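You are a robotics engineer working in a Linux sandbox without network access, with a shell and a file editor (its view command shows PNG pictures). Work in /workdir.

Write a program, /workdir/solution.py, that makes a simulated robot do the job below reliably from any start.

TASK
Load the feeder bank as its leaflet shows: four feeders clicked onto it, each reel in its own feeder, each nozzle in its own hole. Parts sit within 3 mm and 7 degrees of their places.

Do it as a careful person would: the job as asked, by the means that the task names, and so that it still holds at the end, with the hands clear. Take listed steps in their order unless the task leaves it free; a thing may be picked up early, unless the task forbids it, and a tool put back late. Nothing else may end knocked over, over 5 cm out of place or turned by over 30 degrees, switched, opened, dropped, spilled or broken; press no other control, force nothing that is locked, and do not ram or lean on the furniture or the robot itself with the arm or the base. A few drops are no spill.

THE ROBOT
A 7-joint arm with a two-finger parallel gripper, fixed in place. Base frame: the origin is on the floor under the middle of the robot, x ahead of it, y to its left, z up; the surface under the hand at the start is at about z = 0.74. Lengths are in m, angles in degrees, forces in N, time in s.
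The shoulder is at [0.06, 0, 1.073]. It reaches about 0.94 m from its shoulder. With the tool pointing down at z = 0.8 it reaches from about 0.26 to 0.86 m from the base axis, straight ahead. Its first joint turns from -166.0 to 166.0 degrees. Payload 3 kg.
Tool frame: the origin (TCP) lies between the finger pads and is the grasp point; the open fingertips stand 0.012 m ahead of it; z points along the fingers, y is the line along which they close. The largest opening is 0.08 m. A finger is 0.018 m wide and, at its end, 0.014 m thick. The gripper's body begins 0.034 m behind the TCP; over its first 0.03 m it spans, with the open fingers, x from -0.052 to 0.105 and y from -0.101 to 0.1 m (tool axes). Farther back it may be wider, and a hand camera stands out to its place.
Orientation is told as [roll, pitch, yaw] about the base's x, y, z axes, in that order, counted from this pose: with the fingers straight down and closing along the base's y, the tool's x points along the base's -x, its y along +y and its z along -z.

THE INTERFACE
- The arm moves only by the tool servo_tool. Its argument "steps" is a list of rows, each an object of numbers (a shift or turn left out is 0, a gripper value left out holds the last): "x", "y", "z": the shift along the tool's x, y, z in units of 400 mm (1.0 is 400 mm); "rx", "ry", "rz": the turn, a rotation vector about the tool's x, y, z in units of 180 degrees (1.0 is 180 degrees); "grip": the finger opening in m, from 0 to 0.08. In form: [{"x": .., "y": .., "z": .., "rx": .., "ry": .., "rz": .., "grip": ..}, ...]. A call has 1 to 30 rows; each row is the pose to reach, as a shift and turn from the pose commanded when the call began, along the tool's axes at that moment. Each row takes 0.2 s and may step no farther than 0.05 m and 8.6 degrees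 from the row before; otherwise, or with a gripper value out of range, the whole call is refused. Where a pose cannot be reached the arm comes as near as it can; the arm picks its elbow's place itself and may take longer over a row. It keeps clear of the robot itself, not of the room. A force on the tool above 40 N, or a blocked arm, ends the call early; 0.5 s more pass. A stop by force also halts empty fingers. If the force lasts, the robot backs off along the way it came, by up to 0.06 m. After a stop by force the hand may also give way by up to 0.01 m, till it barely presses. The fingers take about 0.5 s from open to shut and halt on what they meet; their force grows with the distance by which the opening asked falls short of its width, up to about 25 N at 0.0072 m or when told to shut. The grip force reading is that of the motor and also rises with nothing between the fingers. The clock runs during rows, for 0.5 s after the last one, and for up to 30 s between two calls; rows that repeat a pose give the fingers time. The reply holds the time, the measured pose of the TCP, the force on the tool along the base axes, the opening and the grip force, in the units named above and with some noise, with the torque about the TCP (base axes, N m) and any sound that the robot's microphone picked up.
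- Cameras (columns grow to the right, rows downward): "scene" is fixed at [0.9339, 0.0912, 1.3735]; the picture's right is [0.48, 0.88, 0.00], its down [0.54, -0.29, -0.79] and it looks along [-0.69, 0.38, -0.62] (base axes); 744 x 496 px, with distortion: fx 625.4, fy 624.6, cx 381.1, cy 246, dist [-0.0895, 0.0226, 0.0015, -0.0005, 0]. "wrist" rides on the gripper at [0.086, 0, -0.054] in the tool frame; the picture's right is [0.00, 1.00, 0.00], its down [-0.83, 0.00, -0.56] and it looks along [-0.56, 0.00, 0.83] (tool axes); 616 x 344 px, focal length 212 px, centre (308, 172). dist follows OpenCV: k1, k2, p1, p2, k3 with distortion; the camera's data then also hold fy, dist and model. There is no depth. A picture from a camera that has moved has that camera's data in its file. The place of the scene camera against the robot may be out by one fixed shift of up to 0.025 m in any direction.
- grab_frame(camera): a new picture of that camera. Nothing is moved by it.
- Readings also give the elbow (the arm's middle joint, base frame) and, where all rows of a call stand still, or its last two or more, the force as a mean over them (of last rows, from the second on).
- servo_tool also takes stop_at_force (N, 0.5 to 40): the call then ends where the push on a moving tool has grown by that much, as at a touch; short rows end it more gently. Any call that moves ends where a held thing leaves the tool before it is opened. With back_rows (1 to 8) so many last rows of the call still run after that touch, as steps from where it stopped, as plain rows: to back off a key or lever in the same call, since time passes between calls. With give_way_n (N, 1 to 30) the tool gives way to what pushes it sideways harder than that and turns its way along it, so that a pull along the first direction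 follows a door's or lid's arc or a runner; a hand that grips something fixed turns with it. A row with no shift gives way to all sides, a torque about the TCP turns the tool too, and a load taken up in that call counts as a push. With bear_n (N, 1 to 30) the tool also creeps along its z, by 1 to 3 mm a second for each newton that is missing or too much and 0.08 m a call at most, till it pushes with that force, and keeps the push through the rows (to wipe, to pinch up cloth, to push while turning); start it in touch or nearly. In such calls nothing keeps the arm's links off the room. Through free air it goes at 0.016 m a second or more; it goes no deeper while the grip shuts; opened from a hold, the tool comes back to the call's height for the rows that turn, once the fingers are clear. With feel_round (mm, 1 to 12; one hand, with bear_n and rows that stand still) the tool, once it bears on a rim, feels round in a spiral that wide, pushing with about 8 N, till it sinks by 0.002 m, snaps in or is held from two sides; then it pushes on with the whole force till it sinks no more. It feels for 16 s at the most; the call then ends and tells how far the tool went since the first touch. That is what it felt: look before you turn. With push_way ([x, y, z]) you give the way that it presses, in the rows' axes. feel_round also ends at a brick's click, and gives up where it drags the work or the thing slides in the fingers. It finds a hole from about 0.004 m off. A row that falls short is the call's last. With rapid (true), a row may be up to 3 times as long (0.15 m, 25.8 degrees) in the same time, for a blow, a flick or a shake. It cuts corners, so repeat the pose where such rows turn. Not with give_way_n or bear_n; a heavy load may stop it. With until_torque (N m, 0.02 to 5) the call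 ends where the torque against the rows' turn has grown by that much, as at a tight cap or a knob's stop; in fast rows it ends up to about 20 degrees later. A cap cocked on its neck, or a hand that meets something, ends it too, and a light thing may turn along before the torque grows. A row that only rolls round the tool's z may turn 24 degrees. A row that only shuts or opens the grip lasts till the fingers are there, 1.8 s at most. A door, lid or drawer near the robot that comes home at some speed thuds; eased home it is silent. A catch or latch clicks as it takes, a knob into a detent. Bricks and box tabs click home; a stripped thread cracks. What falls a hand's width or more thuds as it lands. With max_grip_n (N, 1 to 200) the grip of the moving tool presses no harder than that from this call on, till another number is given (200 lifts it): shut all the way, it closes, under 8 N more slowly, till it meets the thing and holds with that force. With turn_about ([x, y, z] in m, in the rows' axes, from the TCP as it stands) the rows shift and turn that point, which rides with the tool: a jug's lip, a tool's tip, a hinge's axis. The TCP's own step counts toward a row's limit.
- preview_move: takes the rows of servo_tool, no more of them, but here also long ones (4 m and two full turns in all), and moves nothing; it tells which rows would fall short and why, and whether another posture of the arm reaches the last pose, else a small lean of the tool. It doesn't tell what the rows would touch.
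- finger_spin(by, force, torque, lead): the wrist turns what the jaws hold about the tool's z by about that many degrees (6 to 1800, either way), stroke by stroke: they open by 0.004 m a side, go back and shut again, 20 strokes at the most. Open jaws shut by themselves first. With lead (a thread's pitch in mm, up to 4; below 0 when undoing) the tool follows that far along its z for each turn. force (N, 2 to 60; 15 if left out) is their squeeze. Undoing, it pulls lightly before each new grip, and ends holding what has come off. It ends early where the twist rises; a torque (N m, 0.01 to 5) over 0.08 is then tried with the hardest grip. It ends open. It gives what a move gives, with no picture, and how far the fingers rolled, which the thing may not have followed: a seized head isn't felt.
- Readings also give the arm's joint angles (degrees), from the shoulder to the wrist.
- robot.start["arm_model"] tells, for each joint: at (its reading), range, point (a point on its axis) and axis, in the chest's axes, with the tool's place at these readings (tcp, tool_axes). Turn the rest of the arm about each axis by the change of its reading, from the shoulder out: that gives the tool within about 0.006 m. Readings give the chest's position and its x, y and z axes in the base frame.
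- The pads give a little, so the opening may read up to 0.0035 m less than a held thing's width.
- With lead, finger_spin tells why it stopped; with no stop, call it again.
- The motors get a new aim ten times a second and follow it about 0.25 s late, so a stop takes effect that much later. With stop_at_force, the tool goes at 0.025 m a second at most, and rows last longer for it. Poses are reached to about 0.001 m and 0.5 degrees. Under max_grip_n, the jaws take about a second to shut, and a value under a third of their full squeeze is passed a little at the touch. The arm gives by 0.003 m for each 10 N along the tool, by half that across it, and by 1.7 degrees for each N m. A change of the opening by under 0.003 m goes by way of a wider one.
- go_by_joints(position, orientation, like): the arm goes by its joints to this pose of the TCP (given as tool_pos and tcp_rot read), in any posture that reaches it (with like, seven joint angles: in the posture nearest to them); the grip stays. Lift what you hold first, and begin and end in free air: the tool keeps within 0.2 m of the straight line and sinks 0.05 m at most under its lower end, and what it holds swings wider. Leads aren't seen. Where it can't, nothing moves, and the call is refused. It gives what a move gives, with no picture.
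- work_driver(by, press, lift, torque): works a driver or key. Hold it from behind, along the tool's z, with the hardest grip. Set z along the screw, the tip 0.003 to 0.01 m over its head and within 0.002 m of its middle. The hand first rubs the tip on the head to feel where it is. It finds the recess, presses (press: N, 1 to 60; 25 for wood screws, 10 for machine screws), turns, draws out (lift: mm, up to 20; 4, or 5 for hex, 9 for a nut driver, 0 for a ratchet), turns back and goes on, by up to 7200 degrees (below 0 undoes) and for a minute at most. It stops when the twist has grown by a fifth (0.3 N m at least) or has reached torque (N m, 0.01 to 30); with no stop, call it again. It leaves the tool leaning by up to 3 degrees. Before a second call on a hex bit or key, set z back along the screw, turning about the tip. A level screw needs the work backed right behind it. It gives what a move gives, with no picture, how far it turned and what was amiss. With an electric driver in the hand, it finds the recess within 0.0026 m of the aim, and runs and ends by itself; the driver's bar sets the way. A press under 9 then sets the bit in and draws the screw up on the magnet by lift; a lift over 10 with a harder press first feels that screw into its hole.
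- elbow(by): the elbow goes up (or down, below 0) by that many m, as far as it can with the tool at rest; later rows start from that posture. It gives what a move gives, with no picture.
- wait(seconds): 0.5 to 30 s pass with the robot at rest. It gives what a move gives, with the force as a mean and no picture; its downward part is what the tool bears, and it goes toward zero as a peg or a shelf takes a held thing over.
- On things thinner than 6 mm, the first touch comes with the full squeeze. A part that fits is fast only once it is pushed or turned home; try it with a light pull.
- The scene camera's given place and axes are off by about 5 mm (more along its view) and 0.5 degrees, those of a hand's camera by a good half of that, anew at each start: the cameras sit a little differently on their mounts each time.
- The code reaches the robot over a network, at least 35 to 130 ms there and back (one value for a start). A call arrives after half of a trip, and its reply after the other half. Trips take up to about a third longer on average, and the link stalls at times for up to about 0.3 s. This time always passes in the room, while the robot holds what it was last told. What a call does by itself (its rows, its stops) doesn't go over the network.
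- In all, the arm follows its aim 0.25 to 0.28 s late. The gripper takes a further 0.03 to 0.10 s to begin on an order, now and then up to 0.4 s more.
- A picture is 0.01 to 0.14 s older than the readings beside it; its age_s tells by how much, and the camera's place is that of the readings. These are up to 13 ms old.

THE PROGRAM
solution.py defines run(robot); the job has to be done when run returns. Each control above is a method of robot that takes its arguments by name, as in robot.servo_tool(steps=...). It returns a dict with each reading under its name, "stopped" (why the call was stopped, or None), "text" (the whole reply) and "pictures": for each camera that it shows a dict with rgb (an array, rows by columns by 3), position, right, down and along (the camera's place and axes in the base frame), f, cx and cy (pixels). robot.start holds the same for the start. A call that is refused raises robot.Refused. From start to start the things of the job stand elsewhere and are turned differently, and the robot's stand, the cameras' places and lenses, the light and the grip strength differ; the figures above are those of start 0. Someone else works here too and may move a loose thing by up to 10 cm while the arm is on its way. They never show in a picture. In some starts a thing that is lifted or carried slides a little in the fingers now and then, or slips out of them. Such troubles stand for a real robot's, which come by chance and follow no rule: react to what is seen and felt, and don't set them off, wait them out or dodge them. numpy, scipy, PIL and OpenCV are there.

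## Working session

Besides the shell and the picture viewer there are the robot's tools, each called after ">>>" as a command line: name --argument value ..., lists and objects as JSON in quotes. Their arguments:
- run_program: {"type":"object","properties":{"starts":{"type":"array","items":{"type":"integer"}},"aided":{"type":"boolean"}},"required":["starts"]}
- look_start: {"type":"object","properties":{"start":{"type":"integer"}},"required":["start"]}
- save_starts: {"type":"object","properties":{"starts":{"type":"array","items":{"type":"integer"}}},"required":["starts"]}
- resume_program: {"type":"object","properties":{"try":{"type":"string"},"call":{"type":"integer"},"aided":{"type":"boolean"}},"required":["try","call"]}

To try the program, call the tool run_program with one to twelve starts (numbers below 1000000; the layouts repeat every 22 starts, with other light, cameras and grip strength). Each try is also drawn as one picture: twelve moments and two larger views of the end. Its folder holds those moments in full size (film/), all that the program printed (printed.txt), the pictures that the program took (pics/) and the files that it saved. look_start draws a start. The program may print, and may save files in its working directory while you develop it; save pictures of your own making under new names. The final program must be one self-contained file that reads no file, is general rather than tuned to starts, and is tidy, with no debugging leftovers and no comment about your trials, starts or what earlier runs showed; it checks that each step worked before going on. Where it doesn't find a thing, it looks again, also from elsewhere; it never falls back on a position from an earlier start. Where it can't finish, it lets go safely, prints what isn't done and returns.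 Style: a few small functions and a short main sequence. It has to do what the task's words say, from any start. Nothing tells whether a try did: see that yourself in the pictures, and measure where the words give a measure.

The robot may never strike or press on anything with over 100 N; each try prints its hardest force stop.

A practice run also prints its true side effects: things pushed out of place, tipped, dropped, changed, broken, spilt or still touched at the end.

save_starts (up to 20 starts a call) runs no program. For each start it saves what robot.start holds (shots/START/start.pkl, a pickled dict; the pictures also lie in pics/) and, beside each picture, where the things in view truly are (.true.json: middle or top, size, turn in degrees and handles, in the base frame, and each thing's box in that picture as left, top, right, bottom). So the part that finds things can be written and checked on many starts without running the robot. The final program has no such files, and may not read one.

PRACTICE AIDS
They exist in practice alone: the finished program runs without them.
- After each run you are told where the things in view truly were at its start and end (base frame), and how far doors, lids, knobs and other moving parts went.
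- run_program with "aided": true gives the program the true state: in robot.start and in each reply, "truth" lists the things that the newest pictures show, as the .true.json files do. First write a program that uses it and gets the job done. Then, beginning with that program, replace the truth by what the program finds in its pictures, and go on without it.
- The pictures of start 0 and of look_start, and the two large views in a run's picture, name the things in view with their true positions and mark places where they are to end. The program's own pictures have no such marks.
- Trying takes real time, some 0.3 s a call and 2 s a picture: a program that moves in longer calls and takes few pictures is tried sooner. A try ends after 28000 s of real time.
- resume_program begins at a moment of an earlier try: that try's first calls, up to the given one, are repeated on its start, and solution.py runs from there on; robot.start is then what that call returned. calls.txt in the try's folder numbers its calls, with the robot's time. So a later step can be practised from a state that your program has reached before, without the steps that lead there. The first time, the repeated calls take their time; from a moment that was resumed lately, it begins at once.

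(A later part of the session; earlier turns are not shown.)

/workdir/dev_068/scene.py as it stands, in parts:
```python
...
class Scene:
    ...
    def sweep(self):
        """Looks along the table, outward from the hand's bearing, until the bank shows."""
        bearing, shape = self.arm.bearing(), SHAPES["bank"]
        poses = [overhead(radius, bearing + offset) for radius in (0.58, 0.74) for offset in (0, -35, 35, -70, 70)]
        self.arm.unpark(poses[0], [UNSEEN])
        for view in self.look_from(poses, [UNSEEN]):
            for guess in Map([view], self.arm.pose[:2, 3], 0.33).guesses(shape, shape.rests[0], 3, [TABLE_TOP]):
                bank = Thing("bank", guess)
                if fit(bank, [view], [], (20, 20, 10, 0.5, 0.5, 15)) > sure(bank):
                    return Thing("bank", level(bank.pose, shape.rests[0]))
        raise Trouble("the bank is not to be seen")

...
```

```bash
cd /workdir && sed -i 's/(20, 20, 10, 0.5, 0.5, 15)) > sure(bank)/(20, 20, 10, 0.5, 0.5, 15)) > 0.6/' dev/scene.py && sh build.sh && head -8 solution.py && wc -l solution.py && python3 -m pyflakes solution.py; sed -n '176,305p' dev/see.py
```

```text
import contextlib
import copy
import dataclasses
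import itertools
import re
import warnings
from collections import Counter, namedtuple

1386 solution.py
        return self.planes[channel, level]

    def window(self, channel, i, j, level):
        i, j = i + self.MARGIN, j + self.MARGIN
        return self.plane(channel, level)[i:i + self.size, j:j + self.size]

    def guesses(self, shape, rest, count, others):
        """The likeliest poses, clear of the other boxes, of a shape that rests in a given way."""
        eyes = np.array([(0, 0, 4), (2, 1, 3), (-1, 2, 3), (-2, -1, 3), (1, -2, 3)]) * 0.1
        seen = [taps(marks(shape, rest), [rest @ part for part in shape.boxes], eye, 20 * MM, 3.5 * MM) for eye in eyes]
        (names, pairs), found = map(np.concatenate, zip(*seen)), []
        chosen = np.linspace(0, len(names) - 1, 100).astype(int)
        for yaw in np.linspace(0, 360, int(np.abs(pairs[..., :2]).max() / MM) // 4 * 4, endpoint=False):
            cells = np.round(apply(turn(z=yaw), pairs) / self.CELL).astype(int).tolist()
            score = sum(np.minimum(self.window(names[k], *cells[k][0]) - self.window(names[k], *cells[k][1]), 0.7)
                        for k in chosen)
            peaks = np.argwhere((score == cv2.dilate(score, np.ones((7, 7)))) & self.reachable)
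            for i, j in peaks[np.argsort(-score[tuple(peaks.T)])[:3 * count]]:
                found.append((score[i, j], shift(*self.corner + [i * self.CELL, j * self.CELL, 0]) @ turn(z=yaw) @ rest))
        kept = []
        for _, pose in sorted(found, key=lambda entry: -entry[0]):
            if len(kept) < count and not any(alike(pose, other, 0.015, 25) for other in kept):
                if gaps([pose @ shape.boxes[0]], others + [TABLE_TOP])[0] > -8:
                    kept.append(pose)
        return kept

    def blobs(self, channel, size, others):
        """The points, clear of the boxes, where the views agree best on a spot of a given size."""
        volume = np.stack([self.window(channel, 0, 0, level) for level in range(40)], -1)
        blur = np.array([1, 1, 0]) * size / self.CELL
        volume = ndimage.gaussian_filter(volume, blur / 2) - ndimage.gaussian_filter(volume, blur * 1.2)
        peaks = np.argwhere((volume == ndimage.maximum_filter(volume, 3)) & self.reachable[..., None])
        points = self.corner + peaks[np.argsort(-volume[tuple(peaks.T)])[:300]] * self.CELL
        return points[gaps([shift(*point) @ box(*[(-1, 1)] * 3) for point in points], others) > 3]


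class Bench:
    """Where the views show the bare mat, on a coarse grid, and the mat's outline."""

    STEPS = np.arange(-35, 35) * 0.02

    def __init__(self, views, centre):
        self.views = views
        self.cells = np.stack(np.meshgrid(self.STEPS, self.STEPS, TABLE), -1).reshape(-1, 3) + [*centre, 0]
        columns = self.cells[:, None] + np.outer(range(15), [0, 0, 0.02])
        self.free = np.any([view.sample("mat", columns) > 0.3 for view in views], 0)
        bare = self.patches(self.free[:, 0])
        labels = ndimage.label(ndimage.binary_dilation(bare, iterations=3))[0] * bare
        largest = self.cells[labels.ravel() == np.bincount(labels[bare], minlength=1).argmax()]
        self.corners = cv2.boxPoints(cv2.minAreaRect(largest[:, :2].astype("f4")))

    def patches(self, mask):
        """The mask as a grid, without its specks."""
        return ndimage.binary_opening(mask.reshape(len(self.STEPS), -1), np.ones((2, 2)))

    def inset(self, points):
        """How far inside the mat's edge the points lie."""
        sides = np.roll(self.corners, -1, 0) - self.corners
        return ((points[..., None, :2] - self.corners) * sides / np.hypot(*sides.T)[:, None]).sum(-1).min(-1)

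    def clutter(self, known):
        """Columns over what stands on the mat besides the known boxes, each up to where a view sees past it."""
        grown = [part @ np.diag([*1 + 0.012 / np.linalg.norm(part[:3, :3], axis=0), 1]) for part in known]
        strange = np.any([(view.sample("mat", self.cells[None])[0] < 0.3) & ~hidden(self.cells, view.pose[:3, 3], grown)
                          for view in self.views], 0)
        taken = self.patches(strange & ~self.free[:, 0] & (self.inset(self.cells) > 0.01)).ravel()
        return [shift(*cell) @ box((-15, 15), (-15, 15), (0, 20 * np.argmax([*levels, True]) + 10))
                for cell, levels in zip(self.cells[taken], self.free[taken]) if np.hypot(*cell[:2]) < 1.1]


class Hunt:
    """A search for a part that may have fallen into any pose, by trying very many of them."""

    EYES = Rotation.random(200, 0).apply([0, 0, 0.35])

    def __init__(self, name, views, cores):
        self.shape, self.cues, self.views, self.cores = SHAPES[name], CUES[name], views, cores
        seen = [taps(self.cues.faces, self.shape.boxes, eye, 7 * MM, self.cues.blobs[0][1] / 4 + 2 * MM) for eye in self.EYES]
        chosen = [np.linspace(0, len(names) - 1, 48).astype(int) for names, _ in seen]
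        self.names, self.points = (np.array([entry[k][rows] for entry, rows in zip(seen, chosen)]) for k in (0, 1))
        self.channels = np.unique(self.names)

    def contrast(self, poses, view):
        """How well the faces stand out in a view. The "edge" ones may be lighter or darker, but have to be plain."""
        local = inv(view.pose) @ poses
        side = (inv(local)[:, :3, 3] @ self.EYES.T).argmax(1)
        points = self.points[side].reshape(len(poses), -1, 3) @ local[:, :3, :3].swapaxes(1, 2) + local[:, None, :3, 3]
        pixels, height = view.lens(points), len(view.images["light"])
        layer = np.searchsorted(self.channels, self.names)[side].repeat(3, 1)
        pixels[..., 1] = np.clip(pixels[..., 1], -1, height - 1) + height * layer
        stack = np.vstack([view.images[channel] for channel in self.channels])
        values = cv2.remap(stack, pixels, None, cv2.INTER_LINEAR, borderValue=np.nan)
        step, ripple = (np.clip(values[:, ::3] - values[:, k::3], -0.7, 0.7) for k in (1, 2))
        return np.nansum(np.where((self.names == "edge")[side], np.abs(step) - np.abs(ripple), step), 1) / 48

    def rate(self, states, place):
        """The poses and scores for rows of: where a place on the part is, and the part's yaw, pitch and roll."""
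        poses = np.tile(np.eye(4), (len(states), 1, 1))
        poses[:, :3, :3], poses[:, :3, 3] = Rotation.from_euler("ZXY", states[:, 3:], True).as_matrix(), states[:, :3]
        poses = poses @ shift(*-np.array(place) * MM)
        free = gaps(poses @ self.shape.boxes[0], self.cores, 0) > -6
        scores = np.full(len(poses), -1.0)
        if free.any():
            scores[free] = np.mean([self.contrast(poses[free], view) for view in self.views], 0)
        return poses, scores

    def around(self, point, size, place):
        """The best pose with a place on the part near a point."""
        random, span = np.random.default_rng(0), np.ptp(self.cues.angles, axis=1)
        states = np.c_[random.normal(point, size / 4, (12000, 3)), random.uniform(*np.transpose(self.cues.angles), (12000, 3))]
        poses, scores = self.rate(states, place)
        for keep, tries, scale in ((100, 40, 8), (40, 60, 6), (15, 100, 4), (6, 150, 2)):
            steps = random.normal(size=(keep, tries, 6)) * scale * random.random((keep, tries, 1))
            steps *= np.r_[[size / 20] * 3, np.array([1, 1, 2]) * (span > 0)]
            steps[:, 0] = 0
            states = (states[np.argsort(-scores)[:keep], None] + steps).reshape(-1, 6)
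            poses, scores = self.rate(states, place)
            best = scores.reshape(keep, tries).argmax(1) + tries * np.arange(keep)
            states, poses, scores = states[best], poses[best], scores[best]
        return poses[scores.argmax()]

    def guesses(self, area, others):
        """The best pose round each of the likeliest spots on a map that are clear of the other boxes."""
        return [self.around(point, size, place) for channel, size, place, count in self.cues.blobs
                for point in area.blobs(channel, size, others + [TABLE_TOP])[:count]]


def alike(pose, other, distance, angle):
    move = inv(pose) @ other
    return np.linalg.norm(move[:3, 3]) < distance and np.trace(move) - 2 > 2 * np.cos(np.radians(angle))
python3.13: No module named pyflakes
```

>>> run_program --starts '[150,152,155,156,159,161,162,163,167,168,169,170]'

```text
start 150: the program ran to its end; ended at 788 s after 677 calls; force stops 0; side effects: none; picture: runs/069_start150/film.png
truly, at the start (base frame, m): feeder bank middle [0.256, 0.606, 0.751], turned -43.0 degrees; mini reel middle [0.469, 0.518, 0.793], turned -45.0 degrees; mini reel middle [0.421, 0.566, 0.793], turned -45.0 degrees; mini reel middle [0.493, 0.494, 0.793], turned -45.0 degrees; mini reel middle [0.445, 0.542, 0.793], turned -45.0 degrees; placer nozzle middle [0.321, 0.751, 0.756], turned -176.0 degrees; placer nozzle middle [0.577, 0.445, 0.756], turned 45.0 degrees; tape feeder middle [0.055, 0.79, 0.749], turned -25.0 degrees; tape feeder middle [0.17, 0.785, 0.772], turned -45.0 degrees; tape feeder middle [0.194, 0.761, 0.772], turned -45.0 degrees; tape feeder middle [0.218, 0.737, 0.772], turned -45.0 degrees; thumb nut middle [0.699, 0.227, 0.83], turned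 -45.0 degrees; finger guard middle [0.725, 0.202, 0.818], turned -45.0 degrees; drive fan middle [0.725, 0.202, 0.805], turned -45.0 degrees; thumb nut middle [0.75, 0.176, 0.83], turned -45.0 degrees; drive heat sink middle [0.725, 0.202, 0.786], turned -45.0 degrees
truly, at the end (base frame, m): feeder bank middle [0.256, 0.606, 0.751], turned -43.0 degrees; mini reel middle [0.24, 0.667, 0.824], turned -43.0 degrees; mini reel middle [0.266, 0.643, 0.824], turned -43.0 degrees; mini reel middle [0.292, 0.618, 0.824], turned -43.0 degrees; mini reel middle [0.318, 0.594, 0.824], turned -43.0 degrees; placer nozzle middle [0.184, 0.565, 0.768], turned -137.0 degrees; placer nozzle middle [0.22, 0.532, 0.768], turned 69.0 degrees; tape feeder middle [0.252, 0.628, 0.781], turned -43.0 degrees; tape feeder middle [0.304, 0.579, 0.781], turned -43.0 degrees; tape feeder middle [0.278, 0.603, 0.781], turned -43.0 degrees; tape feeder middle [0.226, 0.652, 0.781], turned -43.0 degrees; reel stand middle [0.435, 0.508, 0.751], turned -45.0 degrees; feeder bank leaflet middle [0.469, 0.802, 0.873], turned -45.0 degrees
Looking again: the green nozzle is not between the fingers.
Looking again: the feeder is not between the fingers.
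The bank is loaded.

start 152: the program ran to its end; ended at 615 s after 553 calls; force stops 0; side effects: none; picture: runs/069_start152/film.png
truly, at the start (base frame, m): feeder bank middle [0.316, 0.505, 0.751], turned 11.0 degrees; mini reel middle [0.524, 0.595, 0.793], turned -1.0 degrees; mini reel middle [0.456, 0.595, 0.793], turned -1.0 degrees; mini reel middle [0.558, 0.594, 0.793], turned -1.0 degrees; mini reel middle [0.49, 0.595, 0.793], turned -1.0 degrees; placer nozzle middle [0.469, 0.677, 0.756], turned 130.0 degrees; placer nozzle middle [0.605, 0.498, 0.756], turned -94.0 degrees; tape feeder middle [0.076, 0.525, 0.772], turned 5.0 degrees; tape feeder middle [0.109, 0.527, 0.772], turned 5.0 degrees; tape feeder middle [0.143, 0.53, 0.772], turned 5.0 degrees; tape feeder middle [0.12, 0.684, 0.749], turned -158.0 degrees; feeder stand middle [0.126, 0.529, 0.746], turned 5.0 degrees; feeder bank leaflet middle [0.335, 0.801, 0.873], turned -1.0 degrees; reel stand middle [0.507, 0.564, 0.751], turned -1.0 degrees
truly, at the end (base frame, m): feeder bank middle [0.316, 0.504, 0.751], turned 11.0 degrees; mini reel middle [0.257, 0.527, 0.824], turned 11.0 degrees; mini reel middle [0.292, 0.534, 0.824], turned 11.0 degrees; mini reel middle [0.327, 0.541, 0.824], turned 11.0 degrees; mini reel middle [0.363, 0.548, 0.824], turned 11.0 degrees; placer nozzle middle [0.308, 0.422, 0.768], turned 139.0 degrees; placer nozzle middle [0.355, 0.432, 0.768], turned -40.0 degrees; tape feeder middle [0.331, 0.521, 0.781], turned 11.0 degrees; tape feeder middle [0.366, 0.528, 0.781], turned 11.0 degrees; tape feeder middle [0.26, 0.507, 0.781], turned 11.0 degrees; tape feeder middle [0.295, 0.514, 0.781], turned 11.0 degrees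; reel stand middle [0.507, 0.564, 0.751], turned -1.0 degrees
The bank is loaded.

start 155: the program ran to its end; ended at 815 s after 708 calls; force stops 0; side effects: none; picture: runs/069_start155/film.png
truly, at the start (base frame, m): feeder bank middle [0.612, 0.143, 0.751], turned -42.0 degrees; mini reel middle [0.77, -0.011, 0.793], turned -39.0 degrees; mini reel middle [0.717, 0.031, 0.793], turned -39.0 degrees; mini reel middle [0.797, -0.033, 0.793], turned -39.0 degrees; mini reel middle [0.744, 0.01, 0.793], turned -39.0 degrees; placer nozzle middle [0.859, 0.04, 0.756], turned -168.0 degrees; placer nozzle middle [0.578, -0.054, 0.756], turned 102.0 degrees; tape feeder middle [0.429, 0.314, 0.772], turned -45.0 degrees; tape feeder middle [0.363, 0.16, 0.749], turned -143.0 degrees; tape feeder middle [0.477, 0.266, 0.772], turned -45.0 degrees; tape feeder middle [0.502, 0.03, 0.749], turned -117.0 degrees; feeder stand middle [0.465, 0.278, 0.746], turned -45.0 degrees; feeder bank leaflet middle [0.752, 0.307, 0.873], turned -45.0 degrees
truly, at the end (base frame, m): feeder bank middle [0.612, 0.143, 0.751], turned -42.0 degrees; mini reel middle [0.595, 0.204, 0.824], turned -42.0 degrees; mini reel middle [0.621, 0.18, 0.824], turned -42.0 degrees; mini reel middle [0.648, 0.155, 0.824], turned -42.0 degrees; mini reel middle [0.674, 0.131, 0.824], turned -42.0 degrees; placer nozzle middle [0.541, 0.1, 0.768], turned 167.0 degrees; placer nozzle middle [0.576, 0.069, 0.768], turned 58.0 degrees; tape feeder middle [0.661, 0.116, 0.781], turned -42.0 degrees; tape feeder middle [0.634, 0.141, 0.781], turned -42.0 degrees; tape feeder middle [0.581, 0.189, 0.781], turned -42.0 degrees; tape feeder middle [0.607, 0.165,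 0.781], turned -42.0 degrees; reel stand middle [0.738, -0.025, 0.751], turned -39.0 degrees; thumb nut middle [0.982, -0.268, 0.83], turned -45.0 degrees; finger guard middle [1.008, -0.293, 0.818], turned -45.0 degrees; feeder bank leaflet middle [0.752, 0.307, 0.873], turned -45.0 degrees; drive fan middle [1.008, -0.293, 0.805], turned -45.0 degrees
Looking again: the feeder is not between the fingers.
Looking again: the feeder is not between the fingers.
The bank is loaded.

start 156: the program ran to its end; ended at 886 s after 752 calls; force stops 0; side effects: none; picture: runs/069_start156/film.png
truly, at the start (base frame, m): feeder bank middle [0.38, 0.504, 0.751], turned 178.0 degrees; mini reel middle [0.571, 0.467, 0.793], turned -2.0 degrees; mini reel middle [0.504, 0.469, 0.793], turned -2.0 degrees; mini reel middle [0.605, 0.465, 0.793], turned -2.0 degrees; mini reel middle [0.538, 0.468, 0.793], turned -2.0 degrees; placer nozzle middle [0.271, 0.481, 0.756], turned 19.0 degrees; placer nozzle middle [0.68, 0.559, 0.756], turned -74.0 degrees; tape feeder middle [0.124, 0.544, 0.772], turned -5.0 degrees; tape feeder middle [0.207, 0.341, 0.749], turned -64.0 degrees; tape feeder middle [0.191, 0.538, 0.772], turned -5.0 degrees; tape feeder middle [0.225, 0.535, 0.772], turned -5.0 degrees; feeder stand middle [0.174, 0.539, 0.746], turned -5.0 degrees; feeder bank leaflet middle [0.365, 0.749, 0.873], turned 0.0 degrees
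truly, at the end (base frame, m): feeder bank middle [0.38, 0.504, 0.751], turned 178.0 degrees; mini reel middle [0.432, 0.466, 0.824], turned -2.0 degrees; mini reel middle [0.397, 0.467, 0.824], turned -2.0 degrees; mini reel middle [0.361, 0.47, 0.824], turned -2.0 degrees; mini reel middle [0.325, 0.469, 0.824], turned -2.0 degrees; placer nozzle middle [0.406, 0.582, 0.768], turned 28.0 degrees; placer nozzle middle [0.358, 0.584, 0.768], turned 19.0 degrees; tape feeder middle [0.362, 0.492, 0.781], turned 178.0 degrees; tape feeder middle [0.398, 0.491, 0.781], turned 178.0 degrees; tape feeder middle [0.434, 0.49, 0.781], turned 178.0 degrees; tape feeder middle [0.326, 0.493, 0.781], turned 178.0 degrees; reel stand middle [0.552, 0.436, 0.751], turned -2.0 degrees
Looking again: the feeder is not between the fingers.
Looking again: the feeder is not between the fingers.
The bank is loaded.

start 159: the program ran to its end; ended at 620 s after 530 calls; force stops 0; side effects: none; picture: runs/069_start159/film.png
truly, at the start (base frame, m): feeder bank middle [0.461, 0.489, 0.751], turned -2.0 degrees; mini reel middle [0.666, 0.471, 0.793], turned -4.0 degrees; mini reel middle [0.598, 0.475, 0.793], turned -4.0 degrees; mini reel middle [0.7, 0.468, 0.793], turned -4.0 degrees; mini reel middle [0.632, 0.473, 0.793], turned -4.0 degrees; placer nozzle middle [0.556, 0.305, 0.756], turned -151.0 degrees; placer nozzle middle [0.766, 0.497, 0.756], turned 139.0 degrees; tape feeder middle [0.194, 0.306, 0.749], turned -56.0 degrees; tape feeder middle [0.265, 0.476, 0.772], turned 0.0 degrees; tape feeder middle [0.299, 0.476, 0.772], turned 0.0 degrees; tape feeder middle [0.333, 0.477, 0.772], turned 0.0 degrees; feeder stand middle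 [0.282, 0.476, 0.746], turned 0.0 degrees; feeder bank leaflet middle [0.465, 0.699, 0.873], turned 0.0 degrees
truly, at the end (base frame, m): feeder bank middle [0.461, 0.489, 0.751], turned -2.0 degrees; mini reel middle [0.408, 0.524, 0.824], turned -2.0 degrees; mini reel middle [0.444, 0.523, 0.824], turned -1.0 degrees; mini reel middle [0.48, 0.522, 0.824], turned -2.0 degrees; mini reel middle [0.516, 0.521, 0.824], turned -2.0 degrees; placer nozzle middle [0.435, 0.411, 0.768], turned 163.0 degrees; placer nozzle middle [0.482, 0.41, 0.768], turned -117.0 degrees; tape feeder middle [0.443, 0.503, 0.781], turned -2.0 degrees; tape feeder middle [0.479, 0.502, 0.781], turned -2.0 degrees; tape feeder middle [0.407, 0.504, 0.781], turned -2.0 degrees; tape feeder middle [0.515, 0.501, 0.781], turned -2.0 degrees; reel stand middle [0.647, 0.44, 0.751], turned -4.0 degrees
Looking again: no orange nozzle can be taken to its place.
The bank is loaded.

start 161: the program ran to its end; ended at 536 s after 509 calls; force stops 0; side effects: none; picture: runs/069_start161/film.png
truly, at the start (base frame, m): feeder bank middle [0.384, 0.494, 0.751], turned -38.0 degrees; mini reel middle [0.5, 0.292, 0.793], turned -51.0 degrees; mini reel middle [0.458, 0.345, 0.793], turned -51.0 degrees; mini reel middle [0.521, 0.265, 0.793], turned -51.0 degrees; mini reel middle [0.479, 0.318, 0.793], turned -51.0 degrees; placer nozzle middle [0.227, 0.463, 0.756], turned -125.0 degrees; placer nozzle middle [0.636, 0.358, 0.756], turned 59.0 degrees; tape feeder middle [0.24, 0.676, 0.772], turned -49.0 degrees; tape feeder middle [0.084, 0.57, 0.749], turned 165.0 degrees; tape feeder middle [0.285, 0.625, 0.772], turned -49.0 degrees; tape feeder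 middle [0.307, 0.599, 0.772], turned -49.0 degrees; feeder stand middle [0.274, 0.637, 0.746], turned -49.0 degrees; reel stand middle [0.465, 0.285, 0.751], turned -51.0 degrees; feeder bank leaflet middle [0.54, 0.66, 0.873], turned -45.0 degrees
truly, at the end (base frame, m): feeder bank middle [0.384, 0.493, 0.751], turned -38.0 degrees; mini reel middle [0.362, 0.553, 0.824], turned -38.0 degrees; mini reel middle [0.391, 0.531, 0.824], turned -38.0 degrees; mini reel middle [0.418, 0.509, 0.824], turned -38.0 degrees; mini reel middle [0.447, 0.486, 0.824], turned -38.0 degrees; placer nozzle middle [0.317, 0.446, 0.768], turned -45.0 degrees; placer nozzle middle [0.355, 0.416, 0.768], turned 50.0 degrees; tape feeder middle [0.406, 0.492, 0.781], turned -38.0 degrees; tape feeder middle [0.378, 0.515, 0.781], turned -38.0 degrees; tape feeder middle [0.35, 0.537, 0.781], turned -38.0 degrees; tape feeder middle [0.435, 0.47, 0.781], turned -38.0 degrees; feeder bank leaflet middle [0.54, 0.66, 0.873], turned -45.0 degrees; reel stand middle [0.465, 0.285, 0.751], turned -51.0 degrees; thumb nut middle [0.77, 0.086, 0.83], turned -45.0 degrees
The bank is loaded.

start 162: the program ran to its end; ended at 822 s after 673 calls; force stops 0; side effects: none; picture: runs/069_start162/film.png
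truly, at the start (base frame, m): feeder bank middle [0.599, 0.017, 0.751], turned -36.0 degrees; mini reel middle [0.803, -0.094, 0.793], turned -16.0 degrees; mini reel middle [0.738, -0.075, 0.793], turned -16.0 degrees; mini reel middle [0.836, -0.103, 0.793], turned -16.0 degrees; mini reel middle [0.77, -0.085, 0.793], turned -16.0 degrees; placer nozzle middle [0.823, -0.238, 0.756], turned -63.0 degrees; placer nozzle middle [0.574, -0.146, 0.756], turned -38.0 degrees; tape feeder middle [0.464, 0.208, 0.772], turned -45.0 degrees; tape feeder middle [0.488, 0.184, 0.772], turned -45.0 degrees; tape feeder middle [0.399, 0.212, 0.749], turned -40.0 degrees; tape feeder middle [0.536, 0.136, 0.772], turned -45.0 degrees; feeder stand middle [0.5, 0.172, 0.746], turned -45.0 degrees; feeder bank leaflet middle [0.788, 0.201, 0.873], turned -45.0 degrees; reel stand middle [0.779, -0.119, 0.751], turned -16.0 degrees
truly, at the end (base frame, m): feeder bank middle [0.598, 0.017, 0.751], turned -36.0 degrees; mini reel middle [0.574, 0.076, 0.824], turned -35.0 degrees; mini reel middle [0.603, 0.054, 0.824], turned -36.0 degrees; mini reel middle [0.632, 0.033, 0.824], turned -36.0 degrees; mini reel middle [0.661, 0.012, 0.824], turned -36.0 degrees; placer nozzle middle [0.532, -0.033, 0.768], turned -51.0 degrees; placer nozzle middle [0.571, -0.061, 0.768], turned -25.0 degrees; tape feeder middle [0.62, 0.017, 0.781], turned -36.0 degrees; tape feeder middle [0.562, 0.059, 0.781], turned -36.0 degrees; tape feeder middle [0.649, -0.004, 0.781], turned -36.0 degrees; tape feeder middle [0.591, 0.038, 0.781], turned -36.0 degrees; reel stand middle [0.779, -0.119, 0.751], turned -16.0 degrees; thumb nut middle [1.018, -0.374, 0.83], turned -45.0 degrees
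Looking again: the feeder is not between the fingers.
Looking again: the feeder is not between the fingers.
The bank is loaded.

start 163: the program ran to its end; ended at 764 s after 648 calls; force stops 0; side effects: none; picture: runs/069_start163/film.png
truly, at the start (base frame, m): feeder bank middle [0.619, 0.028, 0.751], turned -43.0 degrees; mini reel middle [0.742, -0.144, 0.793], turned -17.0 degrees; mini reel middle [0.677, -0.125, 0.793], turned -17.0 degrees; mini reel middle [0.774, -0.154, 0.793], turned -17.0 degrees; mini reel middle [0.709, -0.134, 0.793], turned -17.0 degrees; placer nozzle middle [0.879, -0.117, 0.756], turned -152.0 degrees; placer nozzle middle [0.495, -0.034, 0.756], turned 57.0 degrees; tape feeder middle [0.444, 0.242, 0.753], turned -144.0 degrees; tape feeder middle [0.456, 0.161, 0.772], turned -54.0 degrees; tape feeder middle [0.476, 0.134, 0.772], turned -54.0 degrees; tape feeder middle [0.496, 0.106, 0.772], turned -54.0 degrees; feeder stand middle [0.466, 0.147, 0.746], turned -54.0 degrees; feeder bank leaflet middle [0.749, 0.223, 0.873], turned -42.0 degrees; reel stand middle [0.716, -0.169, 0.751], turned -17.0 degrees
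truly, at the end (base frame, m): feeder bank middle [0.618, 0.028, 0.751], turned -43.0 degrees; mini reel middle [0.601, 0.089, 0.824], turned -43.0 degrees; mini reel middle [0.628, 0.064, 0.824], turned -43.0 degrees; mini reel middle [0.654, 0.039, 0.824], turned -43.0 degrees; mini reel middle [0.68, 0.016, 0.824], turned -43.0 degrees; placer nozzle middle [0.547, -0.014, 0.768], turned -56.0 degrees; placer nozzle middle [0.583, -0.047, 0.768], turned 57.0 degrees; tape feeder middle [0.614, 0.05, 0.781], turned -43.0 degrees; tape feeder middle [0.587, 0.074, 0.781], turned -43.0 degrees; tape feeder middle [0.64, 0.025, 0.781], turned -43.0 degrees; tape feeder middle [0.667, 0.001, 0.781], turned -43.0 degrees; reel stand middle [0.716, -0.169, 0.751], turned -17.0 degrees; thumb nut middle [1.018, -0.374, 0.83], turned -45.0 degrees
Looking again: the feeder is not where it should be.
Looking again: the feeder is not where it should be.
The bank is loaded.

start 167: the program ran to its end; ended at 538 s after 508 calls; force stops 0; side effects: none; picture: runs/069_start167/film.png
truly, at the start (base frame, m): feeder bank middle [0.369, 0.44, 0.751], turned -168.0 degrees; mini reel middle [0.587, 0.51, 0.793], turned 6.0 degrees; mini reel middle [0.519, 0.503, 0.793], turned 6.0 degrees; mini reel middle [0.621, 0.514, 0.793], turned 6.0 degrees; mini reel middle [0.553, 0.507, 0.793], turned 6.0 degrees; placer nozzle middle [0.696, 0.594, 0.756], turned -8.0 degrees; placer nozzle middle [0.382, 0.665, 0.756], turned -81.0 degrees; tape feeder middle [0.135, 0.5, 0.772], turned 1.0 degrees; tape feeder middle [0.169, 0.501, 0.772], turned 1.0 degrees; tape feeder middle [0.203, 0.501, 0.772], turned 1.0 degrees; tape feeder middle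 [0.237, 0.502, 0.772], turned 1.0 degrees; feeder stand middle [0.186, 0.501, 0.746], turned 1.0 degrees
truly, at the end (base frame, m): feeder bank middle [0.368, 0.44, 0.751], turned -169.0 degrees; mini reel middle [0.428, 0.418, 0.824], turned 12.0 degrees; mini reel middle [0.394, 0.407, 0.824], turned 12.0 degrees; mini reel middle [0.359, 0.4, 0.824], turned 12.0 degrees; mini reel middle [0.323, 0.393, 0.824], turned 12.0 degrees; placer nozzle middle [0.377, 0.522, 0.768], turned -101.0 degrees; placer nozzle middle [0.329, 0.513, 0.768], turned 79.0 degrees; tape feeder middle [0.389, 0.43, 0.781], turned -168.0 degrees; tape feeder middle [0.353, 0.423, 0.781], turned -168.0 degrees; tape feeder middle [0.424, 0.438, 0.781], turned -168.0 degrees; tape feeder middle [0.318, 0.416, 0.781], turned -168.0 degrees; reel stand middle [0.573, 0.478, 0.751], turned 6.0 degrees
The bank is loaded.

start 168: the program ran to its end; ended at 469 s after 446 calls; force stops 0; side effects: none; picture: runs/069_start168/film.png
truly, at the start (base frame, m): feeder bank middle [0.329, 0.454, 0.751], turned -34.0 degrees; mini reel middle [0.565, 0.358, 0.793], turned -56.0 degrees; mini reel middle [0.527, 0.414, 0.793], turned -56.0 degrees; mini reel middle [0.584, 0.329, 0.793], turned -56.0 degrees; mini reel middle [0.546, 0.386, 0.793], turned -56.0 degrees; placer nozzle middle [0.351, 0.31, 0.756], turned -46.0 degrees; placer nozzle middle [0.613, 0.278, 0.756], turned 130.0 degrees; tape feeder middle [0.216, 0.671, 0.772], turned -45.0 degrees; tape feeder middle [0.24, 0.647, 0.772], turned -45.0 degrees; tape feeder middle [0.264, 0.623, 0.772], turned -45.0 degrees; tape feeder middle [0.288, 0.599, 0.772], turned -45.0 degrees
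truly, at the end (base frame, m): feeder bank middle [0.329, 0.453, 0.751], turned -34.0 degrees; mini reel middle [0.302, 0.511, 0.824], turned -34.0 degrees; mini reel middle [0.332, 0.491, 0.824], turned -34.0 degrees; mini reel middle [0.362, 0.471, 0.824], turned -33.0 degrees; mini reel middle [0.392, 0.452, 0.824], turned -34.0 degrees; placer nozzle middle [0.265, 0.401, 0.768], turned -47.0 degrees; placer nozzle middle [0.305, 0.375, 0.768], turned 5.0 degrees; tape feeder middle [0.351, 0.454, 0.781], turned -33.0 degrees; tape feeder middle [0.291, 0.494, 0.781], turned -34.0 degrees; tape feeder middle [0.381, 0.434, 0.781], turned -34.0 degrees; tape feeder middle [0.321, 0.474, 0.781], turned -34.0 degrees; reel stand middle [0.53, 0.354, 0.751], turned -56.0 degrees; feeder bank leaflet middle [0.54, 0.66, 0.873], turned -45.0 degrees
The bank is loaded.

start 169: the program ran to its end; ended at 457 s after 447 calls; force stops 0; side effects: none; picture: runs/069_start169/film.png
truly, at the start (base frame, m): feeder bank middle [0.153, 0.629, 0.751], turned -55.0 degrees; mini reel middle [0.327, 0.518, 0.793], turned -45.0 degrees; mini reel middle [0.279, 0.566, 0.793], turned -45.0 degrees; mini reel middle [0.352, 0.494, 0.793], turned -45.0 degrees; mini reel middle [0.303, 0.542, 0.793], turned -45.0 degrees; placer nozzle middle [0.392, 0.45, 0.756], turned 17.0 degrees; tape feeder middle [0.005, 0.824, 0.772], turned -51.0 degrees; tape feeder middle [0.026, 0.797, 0.772], turned -51.0 degrees; tape feeder middle [0.048, 0.771, 0.772], turned -51.0 degrees; tape feeder middle [0.069, 0.744, 0.772], turned -51.0 degrees; reel stand middle [0.293, 0.508, 0.751], turned -45.0 degrees; feeder bank leaflet middle [0.309, 0.807,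 0.873], turned -45.0 degrees; feeder stand middle [0.037, 0.784, 0.746], turned -51.0 degrees
truly, at the end (base frame, m): feeder bank middle [0.152, 0.629, 0.751], turned -55.0 degrees; mini reel middle [0.149, 0.692, 0.824], turned -55.0 degrees; mini reel middle [0.169, 0.662, 0.824], turned -55.0 degrees; mini reel middle [0.19, 0.633, 0.824], turned -55.0 degrees; mini reel middle [0.211, 0.603, 0.824], turned -55.0 degrees; placer nozzle middle [0.074, 0.604, 0.768], turned -39.0 degrees; placer nozzle middle [0.102, 0.564, 0.768], turned 170.0 degrees; tape feeder middle [0.194, 0.592, 0.781], turned -55.0 degrees; tape feeder middle [0.132, 0.68, 0.781], turned -55.0 degrees; tape feeder middle [0.173, 0.621, 0.781], turned -55.0 degrees; tape feeder middle [0.153, 0.651, 0.781], turned -55.0 degrees; feeder bank leaflet middle [0.309, 0.807, 0.873], turned -45.0 degrees; reel stand middle [0.293, 0.508, 0.751], turned -45.0 degrees
The bank is loaded.

start 170: the program ran to its end; ended at 816 s after 641 calls; force stops 0; side effects: none; picture: runs/069_start170/film.png
truly, at the start (base frame, m): feeder bank middle [0.457, 0.463, 0.751], turned 0.0 degrees; mini reel middle [0.691, 0.495, 0.793], turned -6.0 degrees; mini reel middle [0.624, 0.502, 0.793], turned -6.0 degrees; mini reel middle [0.725, 0.492, 0.793], turned -6.0 degrees; mini reel middle [0.658, 0.499, 0.793], turned -6.0 degrees; placer nozzle middle [0.595, 0.503, 0.756], turned -80.0 degrees; placer nozzle middle [0.751, 0.338, 0.756], turned -7.0 degrees; tape feeder middle [0.231, 0.493, 0.772], turned -1.0 degrees; tape feeder middle [0.265, 0.493, 0.772], turned -1.0 degrees; tape feeder middle [0.299, 0.492, 0.772], turned -1.0 degrees; tape feeder middle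 [0.574, 0.308, 0.749], turned -80.0 degrees; feeder stand middle [0.282, 0.492, 0.746], turned -1.0 degrees; reel stand middle [0.671, 0.466, 0.751], turned -6.0 degrees
truly, at the end (base frame, m): feeder bank middle [0.457, 0.463, 0.751], turned 0.0 degrees; mini reel middle [0.404, 0.496, 0.824], turned 0.0 degrees; mini reel middle [0.44, 0.496, 0.824], turned 0.0 degrees; mini reel middle [0.476, 0.496, 0.824], turned 0.0 degrees; mini reel middle [0.512, 0.496, 0.824], turned 0.0 degrees; placer nozzle middle [0.433, 0.384, 0.768], turned -169.0 degrees; placer nozzle middle [0.481, 0.384, 0.768], turned 80.0 degrees; tape feeder middle [0.511, 0.476, 0.781], turned 0.0 degrees; tape feeder middle [0.475, 0.476, 0.781], turned 0.0 degrees; tape feeder middle [0.403, 0.476, 0.781], turned 0.0 degrees; tape feeder middle [0.439, 0.476, 0.781], turned 0.0 degrees; reel stand middle [0.671, 0.466, 0.751], turned -6.0 degrees
Looking again: the feeder is not between the fingers.
Looking again: the fingers have not closed on the feeder.
The bank is loaded.
```

```bash
cd /workdir; ls; wc -l solution.py; cmp solution.py runs/069_start150/solution.py && echo same; ls runs | tail -15
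```

```text
__pycache__
bexp.sh
body.py
bres.sh
build.sh
cal4.npy
col.py
col2.py
dat.py
dat31.py
dev
dev_014
dev_019
dev_031
dev_048
dev_051
dev_055
dev_060
dev_068
devlib.py
dims.py
e1.py
e2.py
e3.py
e4.py
e5.py
e6.py
e7.py
e8.py
lay.py
lg.sh
log.txt
meas.py
meas2.py
meas3.py
mkstate.py
mont.py
pics
pv.py
rect.py
runs
shots
show.py
slides.py
sol_036.py
solution.py
start0
sub.py
t1.py
t10.py
t11.py
t12.py
t13.py
t14.py
t15.py
t16.py
t17.py
t18.py
t19.py
t2.py
t20.py
t21.py
t22.py
t23.py
t24.py
t25.py
t26.py
t27.py
t28.py
t29.py
t3.py
t30.py
t31.py
t32.py
t33.py
t34.py
t35.py
t36.py
t37.py
t38.py
t39.py
t4.py
t40.py
t41.py
t42.py
t43.py
t44.py
t45.py
t46.py
t47.py
t48.py
t49.py
t5.py
t50.py
t51.py
t52.py
t53.py
t54.py
t55.py
t56.py
t57.py
t58.py
t59.py
t6.py
t60.py
t61.py
t62.py
t63.py
t64.py
t65.py
t66.py
t67.py
t68.py
t69.py
t7.py
t70.py
t71.py
t72.py
t73.py
t74.py
t75.py
t76.py
t77.py
t78.py
t79.py
t8.py
t80.py
t81.py
t82.py
t83.py
t9.py
t9o.py
top.py
v
v.png
v1.py
v147.py
vv.py
1386 solution.py
same
068_start164
068_start165
068_start166
069_start150
069_start152
069_start155
069_start156
069_start159
069_start161
069_start162
069_start163
069_start167
069_start168
069_start169
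069_start170
```

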